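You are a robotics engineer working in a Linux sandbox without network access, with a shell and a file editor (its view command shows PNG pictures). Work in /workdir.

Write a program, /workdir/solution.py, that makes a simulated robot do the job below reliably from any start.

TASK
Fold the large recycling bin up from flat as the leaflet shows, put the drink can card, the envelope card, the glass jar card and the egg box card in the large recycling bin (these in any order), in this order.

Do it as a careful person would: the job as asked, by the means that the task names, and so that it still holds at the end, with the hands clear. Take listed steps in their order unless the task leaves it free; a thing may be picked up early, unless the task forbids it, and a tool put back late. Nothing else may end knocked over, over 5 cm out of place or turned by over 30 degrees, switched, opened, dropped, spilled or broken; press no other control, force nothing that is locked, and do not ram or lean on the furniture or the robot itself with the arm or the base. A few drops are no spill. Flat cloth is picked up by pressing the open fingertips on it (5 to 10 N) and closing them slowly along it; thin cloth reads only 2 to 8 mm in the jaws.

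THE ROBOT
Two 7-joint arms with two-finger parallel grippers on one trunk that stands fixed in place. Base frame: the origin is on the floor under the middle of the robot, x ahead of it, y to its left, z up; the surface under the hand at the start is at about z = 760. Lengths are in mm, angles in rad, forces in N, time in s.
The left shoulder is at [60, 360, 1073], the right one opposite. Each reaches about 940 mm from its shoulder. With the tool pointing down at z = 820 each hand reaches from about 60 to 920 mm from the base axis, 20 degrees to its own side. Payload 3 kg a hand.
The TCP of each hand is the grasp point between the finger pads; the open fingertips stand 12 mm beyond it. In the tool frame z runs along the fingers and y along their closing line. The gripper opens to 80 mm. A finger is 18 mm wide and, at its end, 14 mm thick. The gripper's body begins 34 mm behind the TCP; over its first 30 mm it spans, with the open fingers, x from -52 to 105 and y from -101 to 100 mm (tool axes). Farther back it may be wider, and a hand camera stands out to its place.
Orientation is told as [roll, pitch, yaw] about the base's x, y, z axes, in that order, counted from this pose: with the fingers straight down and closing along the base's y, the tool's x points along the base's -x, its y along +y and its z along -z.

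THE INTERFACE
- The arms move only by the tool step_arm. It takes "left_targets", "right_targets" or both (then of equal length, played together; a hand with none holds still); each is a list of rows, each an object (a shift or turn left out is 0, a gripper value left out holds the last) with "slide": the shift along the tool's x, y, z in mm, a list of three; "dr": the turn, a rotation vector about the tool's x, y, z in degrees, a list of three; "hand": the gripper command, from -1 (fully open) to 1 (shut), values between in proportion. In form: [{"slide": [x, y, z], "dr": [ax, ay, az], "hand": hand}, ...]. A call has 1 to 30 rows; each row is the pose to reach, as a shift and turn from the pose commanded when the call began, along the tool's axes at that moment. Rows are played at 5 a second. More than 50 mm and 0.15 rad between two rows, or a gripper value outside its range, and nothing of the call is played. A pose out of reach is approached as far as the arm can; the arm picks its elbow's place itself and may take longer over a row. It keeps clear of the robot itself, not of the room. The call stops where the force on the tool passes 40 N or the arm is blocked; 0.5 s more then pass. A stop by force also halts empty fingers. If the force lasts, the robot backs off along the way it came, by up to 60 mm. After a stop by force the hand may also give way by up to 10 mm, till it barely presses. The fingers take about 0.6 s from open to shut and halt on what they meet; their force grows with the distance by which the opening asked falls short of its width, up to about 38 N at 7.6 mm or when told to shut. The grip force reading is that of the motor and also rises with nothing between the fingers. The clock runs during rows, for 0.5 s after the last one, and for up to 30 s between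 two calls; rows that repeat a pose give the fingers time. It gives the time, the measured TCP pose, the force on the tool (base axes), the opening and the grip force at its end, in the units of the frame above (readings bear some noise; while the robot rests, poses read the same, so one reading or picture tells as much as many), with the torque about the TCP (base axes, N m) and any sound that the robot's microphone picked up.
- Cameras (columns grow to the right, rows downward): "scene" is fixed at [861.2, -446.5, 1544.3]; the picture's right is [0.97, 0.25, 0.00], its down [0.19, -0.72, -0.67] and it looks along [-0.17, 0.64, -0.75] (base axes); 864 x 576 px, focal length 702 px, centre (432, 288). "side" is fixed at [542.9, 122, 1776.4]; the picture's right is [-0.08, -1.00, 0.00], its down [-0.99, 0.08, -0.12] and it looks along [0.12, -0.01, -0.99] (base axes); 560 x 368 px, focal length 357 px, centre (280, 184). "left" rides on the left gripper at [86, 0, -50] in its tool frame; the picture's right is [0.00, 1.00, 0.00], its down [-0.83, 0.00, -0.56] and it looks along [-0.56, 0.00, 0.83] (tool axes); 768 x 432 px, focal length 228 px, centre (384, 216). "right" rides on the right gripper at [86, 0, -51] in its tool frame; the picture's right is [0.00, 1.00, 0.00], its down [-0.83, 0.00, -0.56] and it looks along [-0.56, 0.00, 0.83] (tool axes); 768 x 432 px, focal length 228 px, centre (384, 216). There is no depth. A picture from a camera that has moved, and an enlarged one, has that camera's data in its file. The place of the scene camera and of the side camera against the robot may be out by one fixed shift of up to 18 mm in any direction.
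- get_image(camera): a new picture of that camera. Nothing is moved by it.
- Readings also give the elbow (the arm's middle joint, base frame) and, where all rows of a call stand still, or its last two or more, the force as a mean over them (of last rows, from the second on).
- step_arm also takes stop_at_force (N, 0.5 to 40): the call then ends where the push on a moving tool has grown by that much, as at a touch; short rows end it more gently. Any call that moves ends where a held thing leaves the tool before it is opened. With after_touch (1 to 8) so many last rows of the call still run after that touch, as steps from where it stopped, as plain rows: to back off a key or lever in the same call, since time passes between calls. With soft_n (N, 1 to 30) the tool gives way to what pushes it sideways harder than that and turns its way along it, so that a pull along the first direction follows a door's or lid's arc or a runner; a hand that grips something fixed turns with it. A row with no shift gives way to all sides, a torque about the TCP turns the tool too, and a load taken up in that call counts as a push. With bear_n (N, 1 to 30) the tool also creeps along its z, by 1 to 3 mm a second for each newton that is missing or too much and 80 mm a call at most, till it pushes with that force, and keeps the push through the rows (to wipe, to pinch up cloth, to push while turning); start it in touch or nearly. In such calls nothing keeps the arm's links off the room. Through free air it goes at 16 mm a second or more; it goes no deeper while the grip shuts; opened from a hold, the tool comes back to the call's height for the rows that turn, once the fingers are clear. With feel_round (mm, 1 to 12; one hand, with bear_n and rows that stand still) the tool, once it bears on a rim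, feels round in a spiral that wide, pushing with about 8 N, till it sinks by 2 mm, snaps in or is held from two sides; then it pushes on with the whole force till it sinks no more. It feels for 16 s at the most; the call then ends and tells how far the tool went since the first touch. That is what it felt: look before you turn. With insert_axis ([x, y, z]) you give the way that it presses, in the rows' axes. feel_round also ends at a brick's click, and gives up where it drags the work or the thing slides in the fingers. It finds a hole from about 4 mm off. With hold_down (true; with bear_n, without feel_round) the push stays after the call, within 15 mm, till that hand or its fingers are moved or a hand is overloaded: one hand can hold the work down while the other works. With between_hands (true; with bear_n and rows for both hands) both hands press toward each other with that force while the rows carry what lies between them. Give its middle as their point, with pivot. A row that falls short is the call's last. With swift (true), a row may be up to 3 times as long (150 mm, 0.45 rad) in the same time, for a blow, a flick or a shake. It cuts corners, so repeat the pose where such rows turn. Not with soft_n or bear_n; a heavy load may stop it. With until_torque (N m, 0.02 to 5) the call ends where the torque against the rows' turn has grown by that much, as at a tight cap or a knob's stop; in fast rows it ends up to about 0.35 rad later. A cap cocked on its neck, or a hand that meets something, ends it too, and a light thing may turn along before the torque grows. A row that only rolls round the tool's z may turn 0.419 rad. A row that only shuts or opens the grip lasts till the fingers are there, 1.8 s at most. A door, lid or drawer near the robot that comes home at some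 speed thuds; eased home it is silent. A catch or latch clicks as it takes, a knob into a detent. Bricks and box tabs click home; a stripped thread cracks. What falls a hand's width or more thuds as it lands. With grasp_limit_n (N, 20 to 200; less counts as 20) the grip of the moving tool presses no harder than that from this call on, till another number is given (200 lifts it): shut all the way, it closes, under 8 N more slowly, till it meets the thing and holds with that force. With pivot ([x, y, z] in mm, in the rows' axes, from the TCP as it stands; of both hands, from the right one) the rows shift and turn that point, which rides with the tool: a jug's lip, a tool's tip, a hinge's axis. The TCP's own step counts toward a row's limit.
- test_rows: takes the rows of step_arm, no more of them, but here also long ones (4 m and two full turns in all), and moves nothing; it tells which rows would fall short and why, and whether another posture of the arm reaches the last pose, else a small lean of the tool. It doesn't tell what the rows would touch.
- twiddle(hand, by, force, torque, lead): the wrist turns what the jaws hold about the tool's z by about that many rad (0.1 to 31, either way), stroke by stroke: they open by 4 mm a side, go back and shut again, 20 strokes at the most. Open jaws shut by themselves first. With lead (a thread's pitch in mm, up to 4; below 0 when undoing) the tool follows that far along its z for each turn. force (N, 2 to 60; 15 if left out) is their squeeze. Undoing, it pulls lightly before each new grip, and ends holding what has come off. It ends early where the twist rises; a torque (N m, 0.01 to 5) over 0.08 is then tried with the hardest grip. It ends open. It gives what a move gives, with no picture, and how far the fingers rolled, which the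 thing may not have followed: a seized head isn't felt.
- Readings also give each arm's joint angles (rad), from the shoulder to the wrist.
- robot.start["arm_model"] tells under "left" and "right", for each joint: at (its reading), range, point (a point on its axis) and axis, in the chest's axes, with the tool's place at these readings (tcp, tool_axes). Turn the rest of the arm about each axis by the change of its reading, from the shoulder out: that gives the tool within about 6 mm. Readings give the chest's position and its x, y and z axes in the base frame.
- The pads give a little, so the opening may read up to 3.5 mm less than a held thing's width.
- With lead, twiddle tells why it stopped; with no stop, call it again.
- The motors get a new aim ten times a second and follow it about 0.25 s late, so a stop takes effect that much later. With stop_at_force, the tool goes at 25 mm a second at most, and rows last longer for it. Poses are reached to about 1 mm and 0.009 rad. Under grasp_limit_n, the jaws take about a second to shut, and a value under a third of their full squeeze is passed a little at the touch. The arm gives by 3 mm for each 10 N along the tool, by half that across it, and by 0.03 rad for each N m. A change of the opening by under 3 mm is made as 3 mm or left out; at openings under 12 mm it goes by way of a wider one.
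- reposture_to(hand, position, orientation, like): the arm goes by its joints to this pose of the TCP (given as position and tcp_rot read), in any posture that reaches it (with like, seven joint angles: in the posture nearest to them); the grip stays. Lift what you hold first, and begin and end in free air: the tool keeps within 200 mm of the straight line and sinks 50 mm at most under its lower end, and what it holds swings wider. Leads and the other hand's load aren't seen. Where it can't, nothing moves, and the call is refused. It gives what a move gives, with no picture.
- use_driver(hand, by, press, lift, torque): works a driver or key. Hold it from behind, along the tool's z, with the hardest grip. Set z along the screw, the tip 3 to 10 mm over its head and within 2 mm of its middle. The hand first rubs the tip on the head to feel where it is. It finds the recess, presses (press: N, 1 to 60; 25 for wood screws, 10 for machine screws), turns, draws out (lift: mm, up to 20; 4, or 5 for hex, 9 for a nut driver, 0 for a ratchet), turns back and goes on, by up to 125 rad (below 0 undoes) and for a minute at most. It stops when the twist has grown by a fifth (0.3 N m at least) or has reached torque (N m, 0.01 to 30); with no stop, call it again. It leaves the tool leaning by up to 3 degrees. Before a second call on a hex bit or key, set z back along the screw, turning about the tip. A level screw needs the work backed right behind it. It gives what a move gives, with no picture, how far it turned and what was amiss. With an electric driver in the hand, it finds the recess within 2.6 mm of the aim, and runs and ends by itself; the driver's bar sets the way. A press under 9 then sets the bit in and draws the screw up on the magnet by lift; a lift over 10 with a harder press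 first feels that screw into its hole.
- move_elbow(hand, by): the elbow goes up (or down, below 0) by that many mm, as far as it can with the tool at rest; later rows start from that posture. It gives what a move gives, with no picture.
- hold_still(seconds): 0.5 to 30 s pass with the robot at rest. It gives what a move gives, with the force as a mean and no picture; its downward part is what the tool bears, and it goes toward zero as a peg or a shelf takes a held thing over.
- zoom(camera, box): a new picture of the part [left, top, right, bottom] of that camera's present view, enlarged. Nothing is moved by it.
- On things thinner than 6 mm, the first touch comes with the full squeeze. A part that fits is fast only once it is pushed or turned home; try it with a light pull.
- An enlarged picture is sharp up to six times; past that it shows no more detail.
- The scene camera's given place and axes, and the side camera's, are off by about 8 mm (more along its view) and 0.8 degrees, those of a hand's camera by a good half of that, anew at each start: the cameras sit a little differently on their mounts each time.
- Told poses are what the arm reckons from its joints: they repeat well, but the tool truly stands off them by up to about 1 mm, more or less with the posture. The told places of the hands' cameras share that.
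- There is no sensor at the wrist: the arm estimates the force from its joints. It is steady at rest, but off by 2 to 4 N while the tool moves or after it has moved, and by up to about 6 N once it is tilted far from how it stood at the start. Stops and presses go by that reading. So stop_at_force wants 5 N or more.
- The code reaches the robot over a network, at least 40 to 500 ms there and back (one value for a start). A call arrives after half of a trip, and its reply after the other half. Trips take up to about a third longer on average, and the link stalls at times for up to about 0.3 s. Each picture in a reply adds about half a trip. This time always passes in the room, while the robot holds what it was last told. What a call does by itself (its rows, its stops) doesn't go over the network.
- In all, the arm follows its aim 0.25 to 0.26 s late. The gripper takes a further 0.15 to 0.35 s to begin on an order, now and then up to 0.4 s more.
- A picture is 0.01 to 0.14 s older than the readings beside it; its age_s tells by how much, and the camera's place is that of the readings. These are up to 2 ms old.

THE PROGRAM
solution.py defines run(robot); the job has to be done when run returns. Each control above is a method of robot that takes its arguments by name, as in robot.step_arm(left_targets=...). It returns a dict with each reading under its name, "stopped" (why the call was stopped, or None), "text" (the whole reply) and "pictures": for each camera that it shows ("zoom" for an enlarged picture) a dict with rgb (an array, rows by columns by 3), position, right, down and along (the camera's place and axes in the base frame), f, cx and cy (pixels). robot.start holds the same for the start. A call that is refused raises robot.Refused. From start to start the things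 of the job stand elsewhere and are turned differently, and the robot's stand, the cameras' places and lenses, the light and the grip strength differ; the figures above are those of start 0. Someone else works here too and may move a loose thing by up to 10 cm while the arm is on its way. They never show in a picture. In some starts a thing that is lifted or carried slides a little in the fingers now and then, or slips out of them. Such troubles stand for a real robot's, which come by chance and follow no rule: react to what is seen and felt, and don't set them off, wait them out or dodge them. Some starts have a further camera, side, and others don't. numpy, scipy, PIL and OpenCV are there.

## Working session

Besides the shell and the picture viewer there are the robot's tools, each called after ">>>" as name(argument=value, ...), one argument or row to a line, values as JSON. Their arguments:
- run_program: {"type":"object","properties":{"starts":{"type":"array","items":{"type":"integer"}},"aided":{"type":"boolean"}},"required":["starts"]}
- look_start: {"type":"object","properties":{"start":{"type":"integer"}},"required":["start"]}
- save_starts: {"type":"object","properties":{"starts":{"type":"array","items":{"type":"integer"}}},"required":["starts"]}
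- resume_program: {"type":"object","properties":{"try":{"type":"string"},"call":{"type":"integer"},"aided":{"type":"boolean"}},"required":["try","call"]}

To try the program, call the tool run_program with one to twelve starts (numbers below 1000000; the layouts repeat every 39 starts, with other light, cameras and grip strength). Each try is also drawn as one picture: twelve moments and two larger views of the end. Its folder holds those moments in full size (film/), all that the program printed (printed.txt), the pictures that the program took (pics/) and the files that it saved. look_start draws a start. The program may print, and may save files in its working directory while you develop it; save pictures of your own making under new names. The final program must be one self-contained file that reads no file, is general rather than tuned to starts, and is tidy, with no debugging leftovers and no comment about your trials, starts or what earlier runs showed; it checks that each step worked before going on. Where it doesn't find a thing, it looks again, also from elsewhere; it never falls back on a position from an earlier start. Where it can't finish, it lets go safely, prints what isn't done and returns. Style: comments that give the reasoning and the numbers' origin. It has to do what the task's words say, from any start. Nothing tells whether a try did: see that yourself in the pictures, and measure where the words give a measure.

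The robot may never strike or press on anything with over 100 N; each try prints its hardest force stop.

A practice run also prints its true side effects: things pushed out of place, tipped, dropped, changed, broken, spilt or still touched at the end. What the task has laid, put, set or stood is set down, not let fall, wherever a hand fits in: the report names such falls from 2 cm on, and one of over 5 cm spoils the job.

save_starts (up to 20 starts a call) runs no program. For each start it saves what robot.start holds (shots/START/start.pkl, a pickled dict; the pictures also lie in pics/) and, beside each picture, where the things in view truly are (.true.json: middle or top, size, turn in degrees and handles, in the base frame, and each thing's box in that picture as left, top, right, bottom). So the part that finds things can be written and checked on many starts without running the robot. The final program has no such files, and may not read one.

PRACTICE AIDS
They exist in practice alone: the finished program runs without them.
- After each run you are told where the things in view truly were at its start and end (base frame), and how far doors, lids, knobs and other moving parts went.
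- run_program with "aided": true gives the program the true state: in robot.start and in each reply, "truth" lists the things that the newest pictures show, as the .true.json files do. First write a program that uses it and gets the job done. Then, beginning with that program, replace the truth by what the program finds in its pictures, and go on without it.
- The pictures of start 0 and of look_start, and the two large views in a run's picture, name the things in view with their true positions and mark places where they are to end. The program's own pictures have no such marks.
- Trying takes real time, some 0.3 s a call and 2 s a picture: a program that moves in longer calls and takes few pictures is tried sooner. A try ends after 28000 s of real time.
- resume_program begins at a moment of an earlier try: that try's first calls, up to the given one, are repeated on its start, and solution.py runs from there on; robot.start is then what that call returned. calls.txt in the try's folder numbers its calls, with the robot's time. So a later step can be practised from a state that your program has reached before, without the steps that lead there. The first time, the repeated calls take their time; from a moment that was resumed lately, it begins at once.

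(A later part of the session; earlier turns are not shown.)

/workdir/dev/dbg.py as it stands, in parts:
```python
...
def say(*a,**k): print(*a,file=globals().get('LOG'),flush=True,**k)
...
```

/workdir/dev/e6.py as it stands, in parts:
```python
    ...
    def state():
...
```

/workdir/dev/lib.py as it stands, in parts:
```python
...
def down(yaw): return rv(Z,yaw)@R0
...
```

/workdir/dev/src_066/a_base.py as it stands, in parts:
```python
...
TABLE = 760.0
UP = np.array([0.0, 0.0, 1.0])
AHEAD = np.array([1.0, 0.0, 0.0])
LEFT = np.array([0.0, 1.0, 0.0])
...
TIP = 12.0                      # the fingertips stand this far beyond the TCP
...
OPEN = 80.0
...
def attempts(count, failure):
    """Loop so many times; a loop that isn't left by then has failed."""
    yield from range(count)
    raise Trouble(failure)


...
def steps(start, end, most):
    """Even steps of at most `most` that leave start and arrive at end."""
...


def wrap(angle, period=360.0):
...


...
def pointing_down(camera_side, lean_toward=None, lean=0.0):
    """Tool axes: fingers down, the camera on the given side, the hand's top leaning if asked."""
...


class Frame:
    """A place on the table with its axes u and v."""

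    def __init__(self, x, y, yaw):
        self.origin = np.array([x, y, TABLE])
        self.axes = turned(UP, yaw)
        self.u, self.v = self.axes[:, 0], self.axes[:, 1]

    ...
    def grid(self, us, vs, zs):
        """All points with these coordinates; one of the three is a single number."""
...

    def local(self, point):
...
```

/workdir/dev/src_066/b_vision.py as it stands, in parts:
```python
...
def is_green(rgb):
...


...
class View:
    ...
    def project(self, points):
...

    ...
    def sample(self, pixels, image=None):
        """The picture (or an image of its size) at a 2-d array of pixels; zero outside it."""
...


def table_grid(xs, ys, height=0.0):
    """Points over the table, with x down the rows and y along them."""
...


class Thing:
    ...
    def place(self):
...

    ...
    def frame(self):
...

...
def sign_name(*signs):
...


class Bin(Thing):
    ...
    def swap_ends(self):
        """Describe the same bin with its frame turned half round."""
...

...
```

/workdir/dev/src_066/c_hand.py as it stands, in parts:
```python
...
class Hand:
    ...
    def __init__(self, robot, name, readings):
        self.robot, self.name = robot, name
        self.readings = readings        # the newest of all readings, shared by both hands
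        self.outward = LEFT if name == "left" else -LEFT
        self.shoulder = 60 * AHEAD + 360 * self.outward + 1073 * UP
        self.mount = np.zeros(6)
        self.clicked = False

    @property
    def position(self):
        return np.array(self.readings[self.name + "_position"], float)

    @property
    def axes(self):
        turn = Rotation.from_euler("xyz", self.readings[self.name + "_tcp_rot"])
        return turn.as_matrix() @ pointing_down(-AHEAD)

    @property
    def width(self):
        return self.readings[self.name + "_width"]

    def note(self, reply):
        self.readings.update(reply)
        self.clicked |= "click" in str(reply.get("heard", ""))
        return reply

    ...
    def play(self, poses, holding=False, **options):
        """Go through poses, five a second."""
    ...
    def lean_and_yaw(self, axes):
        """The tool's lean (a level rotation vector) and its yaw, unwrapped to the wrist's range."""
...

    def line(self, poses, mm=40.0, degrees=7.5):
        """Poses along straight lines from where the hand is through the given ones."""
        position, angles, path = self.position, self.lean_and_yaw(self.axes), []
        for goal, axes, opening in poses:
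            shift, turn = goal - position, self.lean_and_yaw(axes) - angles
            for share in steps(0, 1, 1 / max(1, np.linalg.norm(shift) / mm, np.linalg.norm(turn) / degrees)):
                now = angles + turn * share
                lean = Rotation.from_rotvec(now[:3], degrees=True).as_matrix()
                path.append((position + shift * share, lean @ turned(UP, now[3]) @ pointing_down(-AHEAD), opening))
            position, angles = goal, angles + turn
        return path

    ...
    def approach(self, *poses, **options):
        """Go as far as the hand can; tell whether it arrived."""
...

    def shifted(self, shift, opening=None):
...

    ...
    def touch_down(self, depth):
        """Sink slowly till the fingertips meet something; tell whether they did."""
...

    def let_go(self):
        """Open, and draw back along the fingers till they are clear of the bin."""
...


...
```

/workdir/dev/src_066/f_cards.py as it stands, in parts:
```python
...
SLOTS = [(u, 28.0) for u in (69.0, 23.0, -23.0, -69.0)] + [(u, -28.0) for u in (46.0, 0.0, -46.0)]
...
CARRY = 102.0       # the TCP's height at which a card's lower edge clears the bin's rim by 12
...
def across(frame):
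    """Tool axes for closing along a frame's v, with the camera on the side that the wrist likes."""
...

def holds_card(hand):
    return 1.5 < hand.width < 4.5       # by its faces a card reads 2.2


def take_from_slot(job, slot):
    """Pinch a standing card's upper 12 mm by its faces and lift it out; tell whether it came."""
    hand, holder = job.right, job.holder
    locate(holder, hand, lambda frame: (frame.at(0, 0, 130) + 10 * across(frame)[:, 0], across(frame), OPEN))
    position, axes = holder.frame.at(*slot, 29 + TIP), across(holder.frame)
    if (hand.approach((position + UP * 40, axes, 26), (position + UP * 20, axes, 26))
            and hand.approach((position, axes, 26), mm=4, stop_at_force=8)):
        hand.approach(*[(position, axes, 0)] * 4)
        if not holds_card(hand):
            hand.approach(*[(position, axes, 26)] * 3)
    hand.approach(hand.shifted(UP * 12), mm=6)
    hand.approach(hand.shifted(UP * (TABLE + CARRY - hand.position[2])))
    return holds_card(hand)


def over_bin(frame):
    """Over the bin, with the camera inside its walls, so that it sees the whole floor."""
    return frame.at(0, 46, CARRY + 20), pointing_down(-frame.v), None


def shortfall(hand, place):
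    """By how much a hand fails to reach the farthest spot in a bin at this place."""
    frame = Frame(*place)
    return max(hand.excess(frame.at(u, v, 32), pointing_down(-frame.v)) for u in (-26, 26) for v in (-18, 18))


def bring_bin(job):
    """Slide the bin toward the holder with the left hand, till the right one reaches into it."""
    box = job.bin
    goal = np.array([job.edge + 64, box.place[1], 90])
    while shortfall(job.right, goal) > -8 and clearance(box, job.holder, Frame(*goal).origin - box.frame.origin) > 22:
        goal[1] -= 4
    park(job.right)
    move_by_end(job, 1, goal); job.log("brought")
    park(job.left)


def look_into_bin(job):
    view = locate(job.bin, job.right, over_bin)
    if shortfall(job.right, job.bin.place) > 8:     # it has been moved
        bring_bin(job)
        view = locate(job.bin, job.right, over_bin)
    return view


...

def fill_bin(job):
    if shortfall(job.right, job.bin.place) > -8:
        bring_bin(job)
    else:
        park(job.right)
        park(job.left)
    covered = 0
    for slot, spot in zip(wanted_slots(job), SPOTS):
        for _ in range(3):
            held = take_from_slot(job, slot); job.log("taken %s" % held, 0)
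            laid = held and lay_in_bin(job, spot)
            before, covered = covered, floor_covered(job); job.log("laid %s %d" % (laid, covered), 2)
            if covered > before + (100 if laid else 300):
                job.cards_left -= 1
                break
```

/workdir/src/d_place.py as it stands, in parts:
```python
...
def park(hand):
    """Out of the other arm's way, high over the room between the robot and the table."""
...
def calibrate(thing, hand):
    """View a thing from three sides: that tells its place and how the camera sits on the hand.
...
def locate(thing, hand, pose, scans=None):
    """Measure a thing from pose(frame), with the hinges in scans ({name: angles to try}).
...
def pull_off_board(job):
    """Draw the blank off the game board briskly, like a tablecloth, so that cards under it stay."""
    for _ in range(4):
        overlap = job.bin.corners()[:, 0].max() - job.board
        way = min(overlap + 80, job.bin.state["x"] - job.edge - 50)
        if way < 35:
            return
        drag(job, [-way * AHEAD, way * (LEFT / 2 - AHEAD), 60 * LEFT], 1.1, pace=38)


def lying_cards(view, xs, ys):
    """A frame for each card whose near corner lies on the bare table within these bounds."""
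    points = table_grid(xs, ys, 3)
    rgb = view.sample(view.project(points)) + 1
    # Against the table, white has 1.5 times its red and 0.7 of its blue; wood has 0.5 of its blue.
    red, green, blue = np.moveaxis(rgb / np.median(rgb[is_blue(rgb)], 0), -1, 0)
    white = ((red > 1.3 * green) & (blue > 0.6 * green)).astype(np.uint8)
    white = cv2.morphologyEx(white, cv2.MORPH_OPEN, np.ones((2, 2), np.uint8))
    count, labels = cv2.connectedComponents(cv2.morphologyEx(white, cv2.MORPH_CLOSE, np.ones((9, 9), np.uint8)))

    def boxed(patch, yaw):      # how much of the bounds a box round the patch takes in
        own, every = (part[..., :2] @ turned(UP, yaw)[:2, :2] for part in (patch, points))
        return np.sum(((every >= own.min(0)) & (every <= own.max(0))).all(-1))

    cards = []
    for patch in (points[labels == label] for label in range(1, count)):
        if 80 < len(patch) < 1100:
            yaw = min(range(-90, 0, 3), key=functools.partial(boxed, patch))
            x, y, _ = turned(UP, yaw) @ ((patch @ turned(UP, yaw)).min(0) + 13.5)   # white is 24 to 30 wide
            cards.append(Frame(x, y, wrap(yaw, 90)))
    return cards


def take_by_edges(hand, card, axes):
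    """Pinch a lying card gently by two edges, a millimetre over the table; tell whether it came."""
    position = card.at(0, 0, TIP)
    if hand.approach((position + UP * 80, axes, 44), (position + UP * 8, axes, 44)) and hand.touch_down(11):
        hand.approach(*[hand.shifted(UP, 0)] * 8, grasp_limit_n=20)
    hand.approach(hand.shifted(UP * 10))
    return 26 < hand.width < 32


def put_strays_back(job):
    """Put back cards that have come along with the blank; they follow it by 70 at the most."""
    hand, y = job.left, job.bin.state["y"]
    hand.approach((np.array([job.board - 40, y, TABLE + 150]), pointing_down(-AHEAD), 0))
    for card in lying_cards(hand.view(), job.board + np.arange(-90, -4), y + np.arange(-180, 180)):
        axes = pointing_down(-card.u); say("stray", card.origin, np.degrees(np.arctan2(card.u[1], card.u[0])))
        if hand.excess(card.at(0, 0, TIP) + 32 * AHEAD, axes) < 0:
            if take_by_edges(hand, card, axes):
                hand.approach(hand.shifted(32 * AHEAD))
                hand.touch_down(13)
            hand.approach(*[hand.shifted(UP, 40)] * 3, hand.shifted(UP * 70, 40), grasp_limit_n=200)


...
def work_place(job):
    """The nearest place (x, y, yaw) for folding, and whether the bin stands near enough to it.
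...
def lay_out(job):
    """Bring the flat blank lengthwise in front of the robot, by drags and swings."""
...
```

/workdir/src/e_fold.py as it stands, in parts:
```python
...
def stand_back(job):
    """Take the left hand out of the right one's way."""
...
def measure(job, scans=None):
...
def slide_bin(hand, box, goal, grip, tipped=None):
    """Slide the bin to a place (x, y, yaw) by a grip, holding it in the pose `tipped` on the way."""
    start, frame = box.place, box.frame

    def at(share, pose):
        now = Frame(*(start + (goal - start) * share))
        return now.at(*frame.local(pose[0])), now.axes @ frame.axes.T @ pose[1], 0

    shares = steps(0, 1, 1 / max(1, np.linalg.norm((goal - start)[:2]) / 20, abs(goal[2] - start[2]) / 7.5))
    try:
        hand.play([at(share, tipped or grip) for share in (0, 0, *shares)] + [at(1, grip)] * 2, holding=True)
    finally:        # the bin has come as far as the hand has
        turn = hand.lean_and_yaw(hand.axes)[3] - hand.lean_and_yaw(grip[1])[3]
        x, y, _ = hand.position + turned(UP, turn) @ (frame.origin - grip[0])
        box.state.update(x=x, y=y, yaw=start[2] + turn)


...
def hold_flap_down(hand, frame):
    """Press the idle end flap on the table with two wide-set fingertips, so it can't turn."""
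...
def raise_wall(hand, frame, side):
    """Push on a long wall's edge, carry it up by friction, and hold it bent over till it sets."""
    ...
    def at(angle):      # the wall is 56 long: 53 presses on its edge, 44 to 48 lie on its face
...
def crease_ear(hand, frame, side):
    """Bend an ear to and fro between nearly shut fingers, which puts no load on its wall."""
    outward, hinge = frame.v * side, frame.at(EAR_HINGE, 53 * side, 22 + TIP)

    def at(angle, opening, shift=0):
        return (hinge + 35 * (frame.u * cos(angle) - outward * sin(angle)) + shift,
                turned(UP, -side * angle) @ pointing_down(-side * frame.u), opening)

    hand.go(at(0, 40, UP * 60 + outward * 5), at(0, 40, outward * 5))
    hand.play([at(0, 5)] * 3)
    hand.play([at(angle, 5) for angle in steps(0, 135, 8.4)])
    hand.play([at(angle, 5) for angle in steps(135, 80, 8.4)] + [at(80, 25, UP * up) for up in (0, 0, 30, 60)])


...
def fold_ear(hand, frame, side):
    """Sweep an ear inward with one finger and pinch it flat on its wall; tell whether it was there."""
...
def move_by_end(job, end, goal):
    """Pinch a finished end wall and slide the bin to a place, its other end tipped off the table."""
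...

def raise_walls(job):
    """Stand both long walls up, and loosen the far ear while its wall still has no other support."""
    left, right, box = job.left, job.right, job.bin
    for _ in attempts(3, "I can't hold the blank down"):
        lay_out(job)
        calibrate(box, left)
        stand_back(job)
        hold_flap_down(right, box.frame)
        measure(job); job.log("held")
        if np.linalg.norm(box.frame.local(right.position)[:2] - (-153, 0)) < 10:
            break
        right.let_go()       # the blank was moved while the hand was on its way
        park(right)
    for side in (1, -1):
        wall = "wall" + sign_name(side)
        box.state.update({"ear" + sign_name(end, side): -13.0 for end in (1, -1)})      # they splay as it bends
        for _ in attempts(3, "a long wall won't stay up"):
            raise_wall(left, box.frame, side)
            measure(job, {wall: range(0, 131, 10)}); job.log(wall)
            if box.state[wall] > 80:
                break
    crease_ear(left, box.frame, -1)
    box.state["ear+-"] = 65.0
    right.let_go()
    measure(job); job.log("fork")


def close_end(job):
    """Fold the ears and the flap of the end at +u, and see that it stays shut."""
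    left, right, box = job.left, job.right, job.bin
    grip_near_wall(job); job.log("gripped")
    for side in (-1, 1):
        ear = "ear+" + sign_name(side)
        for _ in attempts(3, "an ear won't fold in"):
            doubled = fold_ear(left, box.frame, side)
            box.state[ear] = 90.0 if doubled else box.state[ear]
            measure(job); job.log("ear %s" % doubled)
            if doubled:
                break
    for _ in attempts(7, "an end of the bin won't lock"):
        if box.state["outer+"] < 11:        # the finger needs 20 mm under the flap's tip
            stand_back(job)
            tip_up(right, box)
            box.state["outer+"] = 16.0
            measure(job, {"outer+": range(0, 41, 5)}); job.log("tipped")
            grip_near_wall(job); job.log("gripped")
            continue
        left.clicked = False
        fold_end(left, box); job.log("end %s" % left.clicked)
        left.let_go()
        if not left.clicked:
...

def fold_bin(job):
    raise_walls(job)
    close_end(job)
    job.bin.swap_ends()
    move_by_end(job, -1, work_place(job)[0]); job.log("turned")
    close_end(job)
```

```bash
cd /workdir; python - <<'E'
def sub(p,a,b,n=1):
    s=open(p).read(); assert s.count(a)>=1,(p,a); open(p,'w').write(s.replace(a,b) if n==0 else s.replace(a,b,n))
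def cut(p,a,b,new):
    s=open(p).read(); i=s.index(a); j=s.index(b,i) if b else len(s); open(p,'w').write(s[:i]+new+s[j:])

p='src/c_hand.py'
sub(p,'''    def note(self, reply):''','''    @property
    def load(self):
        """With how much force the hand presses down."""
        return self.readings[self.name + "_force"][2]

    def note(self, reply):''')
sub(p,'''    def line(self, poses, mm''','''    def turn_from(self, axes):
        """How far the hand has turned about the vertical from these axes."""
        return self.lean_and_yaw(self.axes)[3] - self.lean_and_yaw(axes)[3]

    def line(self, poses, mm''')

p='src/e_fold.py'
sub(p,"turn = hand.lean_and_yaw(hand.axes)[3] - hand.lean_and_yaw(grip[1])[3]","turn = hand.turn_from(grip[1])")
sub(p,'''    hand.play([at(angle, 5) for angle in steps(0, 135, 8.4)])
    hand.play([at(angle, 5) for angle in steps(135, 80, 8.4)] + [at(80, 25, UP * up) for up in (0, 0, 30, 60)])
''','''    hand.approach(*[at(angle, 5) for angle in steps(0, 135, 8.4)])
    # Even if it was halted the hand goes back on its arc: opened there, it would push the wall out.
    back = steps(abs(hand.turn_from(at(0, 5)[1])), 80, 8.4)
    hand.play([at(angle, 5) for angle in back] + [at(80, 25, UP * up) for up in (0, 0, 30, 60)])
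''')
cut(p,"def raise_walls(job)","def close_end",'''def hold_blank(job):
    """Have the right hand hold the blank down, unless it still does; tell whether it is in place."""
    if job.right.load < 12:
        stand_back(job)
        hold_flap_down(job.right, job.bin.frame)
        measure(job); job.log("held")
    return np.linalg.norm(job.bin.frame.local(job.right.position)[:2] - (-153, 0)) < 10


def raise_walls(job):
    """Stand both long walls up, and loosen the far ear while its wall still has no other support."""
    left, right, box = job.left, job.right, job.bin
    for _ in attempts(3, "I can't hold the blank down"):
        lay_out(job)
        calibrate(box, left)
        if hold_blank(job):
            break
        right.let_go()       # the blank was moved while the hand was on its way
        park(right)
    for side in (1, -1):
        wall = "wall" + sign_name(side)
        box.state.update({"ear" + sign_name(end, side): -13.0 for end in (1, -1)})      # they splay as it bends
        for _ in attempts(4, "a long wall won't stay up"):
            raise_wall(left, box.frame, side)
            measure(job, {wall: range(0, 131, 10)}); job.log(wall)
            hold_blank(job)
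            if box.state[wall] > 80:
                break
    crease_ear(left, box.frame, -1)
    box.state["ear+-"] = 65.0
    right.let_go()
    measure(job); job.log("fork")


def fold_ears(job):
    for side in (-1, 1):
        ear = "ear+" + sign_name(side)
        for _ in attempts(3, "an ear won't fold in"):
            doubled = fold_ear(job.left, job.bin.frame, side)
            if doubled:
                job.bin.state[ear] = 90.0
            measure(job); job.log("ear %s" % doubled)
            if doubled:
                break


''')
cut(p,'''    for side in (-1, 1):
        ear = "ear+" + sign_name(side)
        for _ in attempts(3, "an ear won't fold in"):
            doubled = fold_ear(left''','    for _ in attempts(7','''    if box.state["outer+"] < 11:
        fold_ears(job)
''')
cut(p,"def fold_bin",None,'''def start_afresh(job):
    """Let the bin settle free of both hands, and measure all the hinges that may have moved."""
    for hand in (job.left, job.right):
        hand.let_go()
    scans = {"ear++": range(-10, 121, 10), "ear+-": range(-10, 121, 10), "outer+": range(0, 61, 10)}
    measure(job, scans); job.log("afresh")


def fold_bin(job):
    raise_walls(job)
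    for second in (False, True):
        if second:
            job.bin.swap_ends()
            move_by_end(job, -1, work_place(job)[0]); job.log("turned")
        try:
            close_end(job)
        except Trouble:
            start_afresh(job)
            close_end(job)
''')

p='src/d_place.py'
sub(p,'''def lying_cards(view, xs, ys):
    """A frame for each card whose near corner lies on the bare table within these bounds."""
    points = table_grid(xs, ys, 3)''','''def lying_cards(view, xs, ys, least, height=0.0):
    """A frame for each card that lies at this height and shows `least` mm2 within these bounds."""
    points = table_grid(xs, ys, height + 3)''')
sub(p,"if 80 < len(patch) < 1100:","if least < len(patch) < 1100:")
sub(p,"cards.append(Frame(x, y, wrap(yaw, 90)))","cards.append(Frame(x, y, wrap(yaw, 90), height))")
sub(p,"job.board + np.arange(-90, -4), y + np.arange(-180, 180)):","job.board + np.arange(-90, -4), y + np.arange(-180, 180), 80):")
sub(p,'''    if hand.approach((position + UP * 80, axes, 44), (position + UP * 8, axes, 44)) and hand.touch_down(11):''',
'''    hand.approach((position + UP * 80, axes, 44), (position + UP * 40, axes, 44))
    if hand.approach((position + UP * 6, axes, 44), mm=5, stop_at_force=8) and hand.touch_down(9):''')
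p='src/a_base.py'
sub(p,'''    def __init__(self, x, y, yaw):
        self.origin = np.array([x, y, TABLE])''','''    def __init__(self, x, y, yaw, height=0.0):
        self.origin = np.array([x, y, TABLE + height])''')

p='src/f_cards.py'
cut(p,"def holds_card","def shortfall",'''def holds_card(hand):
    return 1.5 < hand.width < 4.5 or 27 < hand.width < 32       # 2.2 by its faces, 29 by its edges


def over_holder(frame):
    return frame.at(0, 0, 130) + 10 * across(frame)[:, 0], across(frame), OPEN


def lift_card(hand):
    hand.approach(hand.shifted(UP * 12), mm=6)
    hand.approach(hand.shifted(UP * (TABLE + CARRY - hand.position[2])))
    return holds_card(hand)


def take_from_slot(job, slot):
    """Pinch a standing card's upper 12 mm by its faces and lift it out; tell whether it came."""
    hand, holder = job.right, job.holder
    locate(holder, hand, over_holder)
    position, axes = holder.frame.at(*slot, 29 + TIP), across(holder.frame)
    if (hand.approach((position + UP * 40, axes, 26), (position + UP * 20, axes, 26))
            and hand.approach((position, axes, 26), mm=4, stop_at_force=8)):
        hand.approach(*[(position, axes, 0)] * 4, grasp_limit_n=200)
        if not holds_card(hand):
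            hand.approach(*[(position, axes, 26)] * 3)
    return lift_card(hand)


def beside_holder(holder, point, boxes=((0, 0, 95, 50),)):
    """How far a point lies outside the block, or outside boxes (u, v, half length, half width)."""
    return min(max(np.abs(holder.frame.local(point)[:2] - box[:2]) - box[2:]) for box in np.array(boxes))


def dropped_card(job):
    """Look for a card that lies on the holder, or else on the table along the way to the bin."""
    hand, holder, near = job.right, job.holder, np.arange(-120, 120)
    view, (x, y, _) = locate(holder, hand, over_holder), holder.place
    for card in lying_cards(view, x + near, y + near, 350, holder.thickness):
        if beside_holder(holder, card.origin) < 0:
            return card
    for share in (0.5, 0.0, 1.0):
        x, y, _ = holder.place + share * (job.bin.place - holder.place)
        hand.approach((np.array([x, y, TABLE + 170]), pointing_down(-AHEAD), OPEN))
        view = hand.view()
        for card in lying_cards(view, np.arange(job.edge + 4, job.board - 55), y + 1.0 * np.arange(-150, 150), 350):
            # On the line of sight to a standing card, the holder is in the way.
            if beside_holder(holder, card.origin + (view.position - card.origin) * 0.12) > 0:
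                return card
    return None


def take_dropped(job):
    """Pick a card that has slipped out of the fingers up again; tell whether it came."""
    hand, box, card = job.right, job.bin, dropped_card(job)
    if card is None:
        return False
    if box.state["y"] < card.origin[1] + 195:       # the gripper's body comes lower than the bin's rim
        park(hand)
        move_by_end(job, 1, np.array([box.state["x"], card.origin[1] + 205, 90]))
        park(job.left)
    boxes = [(*slot, 15, 1.5) for slot in SLOTS] if card.origin[2] > TABLE else [(0, 0, 95, 50)]

    def room(axes):
        return min(beside_holder(job.holder, card.origin + way * axes[:, 1], boxes) for way in (-29, 29))

    sides = [side if side @ LEFT < 0 else -side for side in (card.u, card.v)]; say("dropped", card.origin, card.u)
    return take_by_edges(hand, card, max(map(pointing_down, sides), key=room)) & lift_card(hand)


''')
cut(p,"def look_into_bin","def fill_bin",'''def look_into_bin(job, v):
    """Measure the bin with the right hand over its middle line, at v."""
    def over_bin(frame):
        return frame.at(0, v, CARRY + 20), pointing_down(-frame.v), None

    view = locate(job.bin, job.right, over_bin)
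    if shortfall(job.right, job.bin.place) > 8:     # it has been moved
        bring_bin(job)
        view = locate(job.bin, job.right, over_bin)
    return view


def lay_in_bin(job, spot):
    """Stand the held card on the bin's floor and tip it over outward; tell whether it got there."""
    hand = job.right
    look_into_bin(job, 15)
    frame, (u, v), opening = job.bin.frame, spot, max(26, hand.width + 7)
    if opening > 26:        # held flat, the card needs no tipping, but the fingers need more room
        u, v = 2.5 * u, 0.6 * v
    axes, outward = pointing_down(-frame.v), frame.u * np.sign(u) * (opening == 26)
    hand.approach((frame.at(u, v, CARRY), axes, None))
    if not (holds_card(hand) and hand.approach((frame.at(u, v, 36 + TIP), axes, None))):
        return False
    hand.touch_down(19)     # deeper, the gripper's body would meet the rim
    hand.approach(*[hand.shifted(UP + outward * way, opening) for way in (0, 0, 0, 8, 12, 16, 16)])
    hand.approach(hand.shifted(UP * 70))
    return True


def floor_covered(job):
    """The area of the bin's floor that isn't green; a card adds 530 face up and 900 face down."""
    view = look_into_bin(job, 46)       # this puts the camera inside the walls
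    floor = view.sample(view.project(job.bin.frame.grid(np.arange(-66, 67), np.arange(-46, 47), 4)))
    return np.sum(~is_green(floor))


''')
sub(p,'''        for _ in range(3):
            held = take_from_slot(job, slot); job''','''        for _ in range(4):
            held = take_from_slot(job, slot) or take_dropped(job); job''')
E
grep -n "over_bin" src/*.py
```

```text
src/f_cards.py:138:    def over_bin(frame):
src/f_cards.py:141:    view = locate(job.bin, job.right, over_bin)
src/f_cards.py:144:        view = locate(job.bin, job.right, over_bin)
```

```bash
cd /workdir && cat dev/mk.sh && wc -l src/*.py && cat src/a_base.py src/b_vision.py
```

```text
#!/bin/bash
# no argument: the final build; "hook": whole job with a log; else: an experiment's file
cd /workdir
if [ -z "$1" ]; then cat src/[a-z]_*.py | sed -E 's/; (job\.log|say)\(.*\)$//' > solution.py
elif [ "$1" = hook ]; then shift; cat src/[a-z]_*.py dev/dbg.py dev/hook.py "$@" > solution.py
else cat src/[a-y]_*.py dev/dbg.py "$@" > solution.py; fi; python -m py_compile solution.py
   99 src/a_base.py
  278 src/b_vision.py
  156 src/c_hand.py
  245 src/d_place.py
  354 src/e_fold.py
  188 src/f_cards.py
   39 src/z_main.py
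 1359 total
"""Fold the large recycling bin up from its flat blank, then put the four named cards in it.

Lengths are in mm, angles in degrees, forces in N. The bin's frame has u along the floor (the
end at +u is the one being folded), v across it (+v faces the robot) and z up from the table.
"""
import functools
import math

import cv2
import numpy as np
from scipy.optimize import least_squares
from scipy.spatial.transform import Rotation

TABLE = 760.0
UP = np.array([0.0, 0.0, 1.0])
AHEAD = np.array([1.0, 0.0, 0.0])
LEFT = np.array([0.0, 1.0, 0.0])

# The gripper, from the robot's description.
TIP = 12.0                      # the fingertips stand this far beyond the TCP
FINGER = 14.0                   # a finger's thickness at its end
OPEN = 80.0

# The blank, measured in rectified pictures: distances of its creases and edges from the middle.
SHEET = 2.0
WALL_HINGE, WALL_EDGE = 51.0, 107.4                             # long walls, along v
EAR_HINGE = 73.4                                                # their ears, along u
END_HINGE, TOP_HINGE, INNER_HINGE, END_EDGE = 75.8, 132.7, 137.5, 192.8   # end flaps, along u


class Trouble(Exception):
    """A step has failed for good."""


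class Halted(Trouble):
    """A move has ended early: by a force, at the arm's reach, or as its load slipped out."""


def attempts(count, failure):
    """Loop so many times; a loop that isn't left by then has failed."""
    yield from range(count)
    raise Trouble(failure)


# ---------------------------------------------------------------------------------- geometry

def cos(angle):
    return math.cos(math.radians(angle))


def sin(angle):
    return math.sin(math.radians(angle))


def ramp(x, start, end):
    """0 up to start, 1 from end on, linear in between."""
    return min(1.0, max(0.0, (x - start) / (end - start)))


def steps(start, end, most):
    """Even steps of at most `most` that leave start and arrive at end."""
    return np.linspace(start, end, max(1, math.ceil(abs(end - start) / most)) + 1)[1:]


def wrap(angle, period=360.0):
    return (angle + period / 2) % period - period / 2


def turned(axis, angle):
    """The matrix of a turn about an axis."""
    axis = np.asarray(axis, float)
    return Rotation.from_rotvec(axis / np.linalg.norm(axis) * math.radians(angle)).as_matrix()


def pointing_down(camera_side, lean_toward=None, lean=0.0):
    """Tool axes: fingers down, the camera on the given side, the hand's top leaning if asked."""
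    axes = np.column_stack([camera_side, np.cross(-UP, camera_side), -UP])
    return turned(np.cross(UP, lean_toward), lean) @ axes if lean else axes


class Frame:
    """A place on the table with its axes u and v."""

    def __init__(self, x, y, yaw, height=0.0):
        self.origin = np.array([x, y, TABLE + height])
        self.axes = turned(UP, yaw)
        self.u, self.v = self.axes[:, 0], self.axes[:, 1]

    def at(self, u, v, z=0.0):
        return self.origin + self.axes @ np.array([u, v, z], float)

    def grid(self, us, vs, zs):
        """All points with these coordinates; one of the three is a single number."""
        return self.origin + np.squeeze(np.stack(np.meshgrid(us, vs, zs, indexing="ij"), -1)) @ self.axes.T

    def local(self, point):
        return (point - self.origin) @ self.axes


# ------------------------------------------------------------------------------------ vision
# Colours are told by ratios, which shade and exposure leave alone. Red/green and blue/green are
# about 0.55 and 0.68 on the bin, 0.66 and 1.38 on the table, 1.25 and 0.68 on the wooden holder;
# the cameras' colour casts move them by up to 0.1.

def is_green(rgb):
    red, green, blue = np.moveaxis(rgb, -1, 0)
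    return (red < 0.8 * green) & (blue < 0.92 * green) & (green > 12)


def is_blue(rgb):
    red, green, blue = np.moveaxis(rgb, -1, 0)
    return (red < 0.88 * green) & (blue > 1.15 * green) & (blue > 40)


def is_wood(rgb):
    red, green, blue = np.moveaxis(rgb, -1, 0)
    return (red > 0.98 * green) & (red < 1.6 * green) & (blue < 0.9 * red) & (red > 20)


class View:
    """A picture with its camera. `mount` is that camera's own error: a shift, then a turn."""

    def __init__(self, picture, mount):
        self.rgb = cv2.GaussianBlur(np.asarray(picture["rgb"], np.float32), (0, 0), 0.6)
        self.position = np.array(picture["position"], float)
        self.axes = np.array([picture["right"], picture["down"], picture["along"]], float)
        self.focal = picture["f"]
        self.centre = np.array([picture["cx"], picture["cy"]]) - 0.5
        self.mount = mount

    def project(self, points):
        local = (points - self.position) @ self.axes.T - self.mount[:3]
        local = local @ Rotation.from_rotvec(self.mount[3:], degrees=True).as_matrix()
        return self.centre + self.focal * local[..., :2] / np.maximum(local[..., 2:], 10.0)

    def cast(self, points):
        """Where the camera's rays through these points meet the table."""
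        rays = points - self.position
        return self.position + rays * (TABLE - self.position[2]) / rays[..., 2:]

    def sample(self, pixels, image=None):
        """The picture (or an image of its size) at a 2-d array of pixels; zero outside it."""
        pixels = pixels.astype(np.float32)
        image = self.rgb if image is None else image
        return cv2.remap(image, pixels[..., 0], pixels[..., 1], cv2.INTER_LINEAR)


def table_grid(xs, ys, height=0.0):
    """Points over the table, with x down the rows and y along them."""
    return np.stack(np.broadcast_arrays(xs[:, None], ys[None, :], TABLE + height), -1)


class Thing:
    """A thing of convex plates and one colour, followed by its outline in the pictures.

    `state` holds its place (x, y, yaw) and the angles of its hinges, if it has any.
    """
    name = thickness = colour = None

    def __init__(self):
        self.state = {"x": 0.0, "y": 0.0, "yaw": 0.0}

    @property
    def place(self):
        return np.array([self.state[key] for key in ("x", "y", "yaw")])

    @property
    def frame(self):
        return Frame(*self.place)

    def loose_hinges(self):
        """The hinges that give a little at every touch, and so are measured every time."""
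        return []

    def plates(self):
        """For each plate, its corners on the lower and on the upper face, as (2, corners, 3)."""
        raise NotImplementedError

    def slab(self, outline):
        return np.array([[(u, v, z) for u, v in outline] for z in (0.0, self.thickness)])

    def silhouette(self, view):
        mask = np.zeros(view.rgb.shape[:2], np.float32)
        for plate in self.plates().values():
            corners = np.round(view.project(plate.reshape(-1, 3)) * 16).astype(np.int32)
            cv2.fillConvexPoly(mask, cv2.convexHull(corners), 1.0, shift=4)
        return mask

    def outline(self, view):
        """Points, 3 mm apart, of the plates' edges that lie on the silhouette in this view.

        Gives their weights over all plates' corners (so that they move with the state), their
        outward normals in the picture and their plates' names.
        """
        plates = self.plates()
        total = sum(plate.size // 3 for plate in plates.values())
        weights, normals, names, first = [], [], [], 0
        for name, plate in plates.items():
            count, pixels = plate.shape[1], view.project(plate)
            for i in range(count):
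                j = (i + 1) % count
                along = (pixels[:, j] - pixels[:, i]).sum(0)
                normal = np.array([along[1], -along[0]]) / (np.linalg.norm(along) + 1e-9)
                if normal @ (pixels[:, [i, j]].mean((0, 1)) - pixels.mean((0, 1))) < 0:
                    normal = -normal
                face = first + count * np.argmax(pixels[:, [i, j]].sum(1) @ normal)
                length = np.linalg.norm(plate[0, j] - plate[0, i])
                for share in np.arange(2.5, length - 2.0, 3.0) / length:
                    weights.append(np.zeros(total))
                    weights[-1][[face + i, face + j]] = 1 - share, share
                    normals.append(normal)
                    names.append(name)
            first += 2 * count
        weights, normals = np.array(weights), np.array(normals)
        pixels = view.project(weights @ self.corners())
        beyond = pixels[:, None] + normals[:, None] * np.array([2.0, 4.0])[:, None]
        keep = view.sample(beyond, self.silhouette(view)).max(1) < 0.5
        keep &= ((pixels > 4) & (pixels < np.array(view.rgb.shape[1::-1]) - 5)).all(1)
        return weights[keep], normals[keep], np.array(names)[keep]

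    def corners(self):
        return np.vstack([plate.reshape(-1, 3) for plate in self.plates().values()])

    def edge_offsets(self, view, pixels, normals, reach):
        """How far along each normal the thing's colour ends (pixels); nan where it doesn't."""
        offsets = np.arange(-reach - 2.5, reach + 2.6, 0.5)
        strips = view.sample(pixels[:, None] + normals[:, None] * offsets[:, None])
        own = self.colour(strips)
        tint = strips[own].sum(0) + 1
        tint /= np.linalg.norm(tint)
        change = strips[:, 6:-2] - strips[:, 2:-6]      # mere shading of its own colour counts for little
        contrast = np.linalg.norm(change - 0.75 * (change @ tint)[..., None] * tint, axis=-1)
        score = contrast * (own[:, :-8] & ~own[:, 8:]) / (1 + (offsets[4:-4] / reach) ** 2)
        best = np.clip(score.argmax(1), 1, score.shape[1] - 2)
        before, peak, after = (contrast[np.arange(len(best)), best + k] for k in (-1, 0, 1))
        vertex = np.clip((after - before) / np.maximum(2 * (2 * peak - before - after), 1e-3), -1, 1)
        return np.where(score.max(1) > 4, offsets[4:-4][best] + 0.5 * vertex, np.nan)

    def agreement(self, view, plate=""):
        """The share of the outline (of the plates named so) that the picture bears out."""
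        weights, normals, names = self.outline(view)
        mine = np.char.startswith(names, plate) if len(names) else []
        if np.sum(mine) < 6:
            return 0.0
        pixels = view.project(weights[mine] @ self.corners())
        return float(np.mean(np.abs(self.edge_offsets(view, pixels, normals[mine], 3)) < 1.6))

    def fit(self, views, hinges=(), mounts=(), reaches=(12, 6, 3, 2)):
        """Move the thing, the named hinges and the given mounts till the outlines agree."""
        keys = ["x", "y", "yaw", *hinges]
        start = np.concatenate([[self.state[key] for key in keys], *mounts])
        # Weak pulls keep what the pictures don't show in place; mounts are off by 4 mm and 0.5 deg.
        rest = np.concatenate([start[:len(keys)], np.zeros(6 * len(mounts))])
        spread = np.array([10.0] * len(keys) + ([4.0] * 3 + [0.5] * 3) * len(mounts))

        def take(values):
            self.state.update(zip(keys, map(float, values)))
            for i, mount in enumerate(mounts):
                mount[:] = values[len(keys) + 6 * i:][:6]

        def misfit(values):
            take(values)
            corners = self.corners()
            misses = [((view.project(weights @ corners) - found) * normals).sum(1)
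                      for view, weights, normals, found in edges]
            # Far misses are other things' edges, so they count for little more than near ones.
            return np.concatenate([(values - rest) / spread] + [reach / 4 * np.arctan(4 * miss / reach) for miss in misses])

        for reach in reaches:
            edges = []
            for view in views:
                weights, normals, _ = self.outline(view)
                if len(weights):
                    pixels = view.project(weights @ self.corners())
                    offsets = self.edge_offsets(view, pixels, normals, reach)
                    ok = ~np.isnan(offsets)
                    edges.append((view, weights[ok], normals[ok], (pixels + normals * offsets[:, None])[ok]))
            start = least_squares(misfit, start, x_scale=spread, max_nfev=12).x
            take(start)
        return min(self.agreement(view) for view in views)

    def search(self, view, xs, ys, yaws):
        """Put the thing where its colour best fills its shape and ends at the rim (score 0 to 1).

        The picture and the shape are both cast on the table along the camera's rays.
        """
        cell, half = xs[1] - xs[0], 70
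        shown = self.colour(view.sample(view.project(table_grid(xs, ys)))).astype(np.float32)
        best, middle = -1.0, self.frame.origin
        for yaw in yaws:
            self.state["yaw"] = yaw
            inside = np.zeros((2 * half + 1,) * 2, np.uint8)
            for plate in self.plates().values():
                cells = (view.cast(plate.reshape(-1, 3)) - middle)[:, 1::-1] / cell + half
                cv2.fillConvexPoly(inside, cv2.convexHull(np.round(cells).astype(np.int32)), 1)
            rim = cv2.dilate(inside, np.ones((9, 9), np.uint8)) - inside
            kernel = (inside / inside.sum() - rim / rim.sum()).astype(np.float32)
            score = cv2.filter2D(shown, -1, kernel, borderType=cv2.BORDER_CONSTANT)
            row, column = np.unravel_index(score.argmax(), score.shape)
            if score[row, column] > best:
                best = float(score[row, column])
                place = dict(x=float(xs[row]), y=float(ys[column]), yaw=float(yaw))
        self.state.update(place)
        return best

    def scan(self, view, hinge, angles):
        """Set a hinge to the angle at which the thing covers most of its colour and least else."""
        gain = 2 * self.colour(view.rgb).astype(np.float32) - 1

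        def score(angle):
            self.state[hinge] = angle
            return float((self.silhouette(view) * gain).sum())

        self.state[hinge] = float(max(angles, key=score))


def sign_name(*signs):
    return "".join("+" if sign > 0 else "-" for sign in signs)


class Bin(Thing):
    """The blank. Hinges are named by their signs along u and v: 'wall+', 'ear+-', 'inner-'."""
    name, thickness, colour = "bin", SHEET, staticmethod(is_green)
    FLOOR = [(END_HINGE, WALL_HINGE), (-END_HINGE, WALL_HINGE), (-END_HINGE, -WALL_HINGE), (END_HINGE, -WALL_HINGE)]
    WALL = [(EAR_HINGE, WALL_HINGE), (EAR_HINGE, WALL_EDGE), (-EAR_HINGE, WALL_EDGE), (-EAR_HINGE, WALL_HINGE)]
    EAR = [(EAR_HINGE, 52.5), (117.0, 52.5), (120.0, 56.0), (120.0, 89.7), (95.5, 104.5), (EAR_HINGE, 105.5)]
    END = {"outer": (END_HINGE, 51.5, TOP_HINGE, 51.5),     # from u, half width, to u, half width
           "top": (TOP_HINGE, 48.4, INNER_HINGE, 48.4),
           "inner": (INNER_HINGE, 48.4, END_EDGE, 45.3)}

    def __init__(self):
        super().__init__()
        for s in "+-":
            self.state.update({part + s: 0.0 for part in ("wall", "ear+", "ear-", *self.END)})

    def swap_ends(self):
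        """Describe the same bin with its frame turned half round."""
        self.state = {key.translate(str.maketrans("+-", "-+")): value for key, value in self.state.items()}
        self.state["yaw"] += 180

    def loose_hinges(self):
        return [name for name, angle in self.state.items()
                if name.startswith("wall") and angle > 45 or name.startswith("outer") and 5 < angle < 60]

    def plates(self):
        def fold(points, name, axis, through):
            through = np.array([*through, SHEET / 2])
            return (points - through) @ turned(axis, self.state[name]).T + through

        plates = {"floor": self.slab(self.FLOOR)}
        for s in (1, -1):
            wall = "wall" + sign_name(s)
            plates[wall] = fold(self.slab(self.WALL) * (1, s, 1), wall, (s, 0, 0), (0, s * WALL_HINGE))
            for e in (1, -1):
                ear = "ear" + sign_name(e, s)
                points = fold(self.slab(self.EAR) * (e, s, 1), ear, (0, -e, 0), (e * EAR_HINGE, 0))
                plates[ear] = fold(points, wall, (s, 0, 0), (0, s * WALL_HINGE))
            chain = []
            for part, (u0, half0, u1, half1) in self.END.items():
                chain.insert(0, (part + sign_name(s), (0, -s, 0), (s * u0, 0)))
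                points = self.slab([(u0, half0), (u1, half1), (u1, -half1), (u0, -half0)]) * (s, 1, 1)
                for hinge in chain:
                    points = fold(points, *hinge)
                plates[part + sign_name(s)] = points
        frame = self.frame
        return {name: frame.origin + points @ frame.axes.T for name, points in plates.items()}


class Holder(Thing):
    """The wooden block in which the cards stand."""
    name, thickness, colour = "card holder", 18.0, staticmethod(is_wood)

    def plates(self):
        frame = self.frame
        return {"block": frame.origin + self.slab([(95, 50), (-95, 50), (-95, -50), (95, -50)]) @ frame.axes.T}
```

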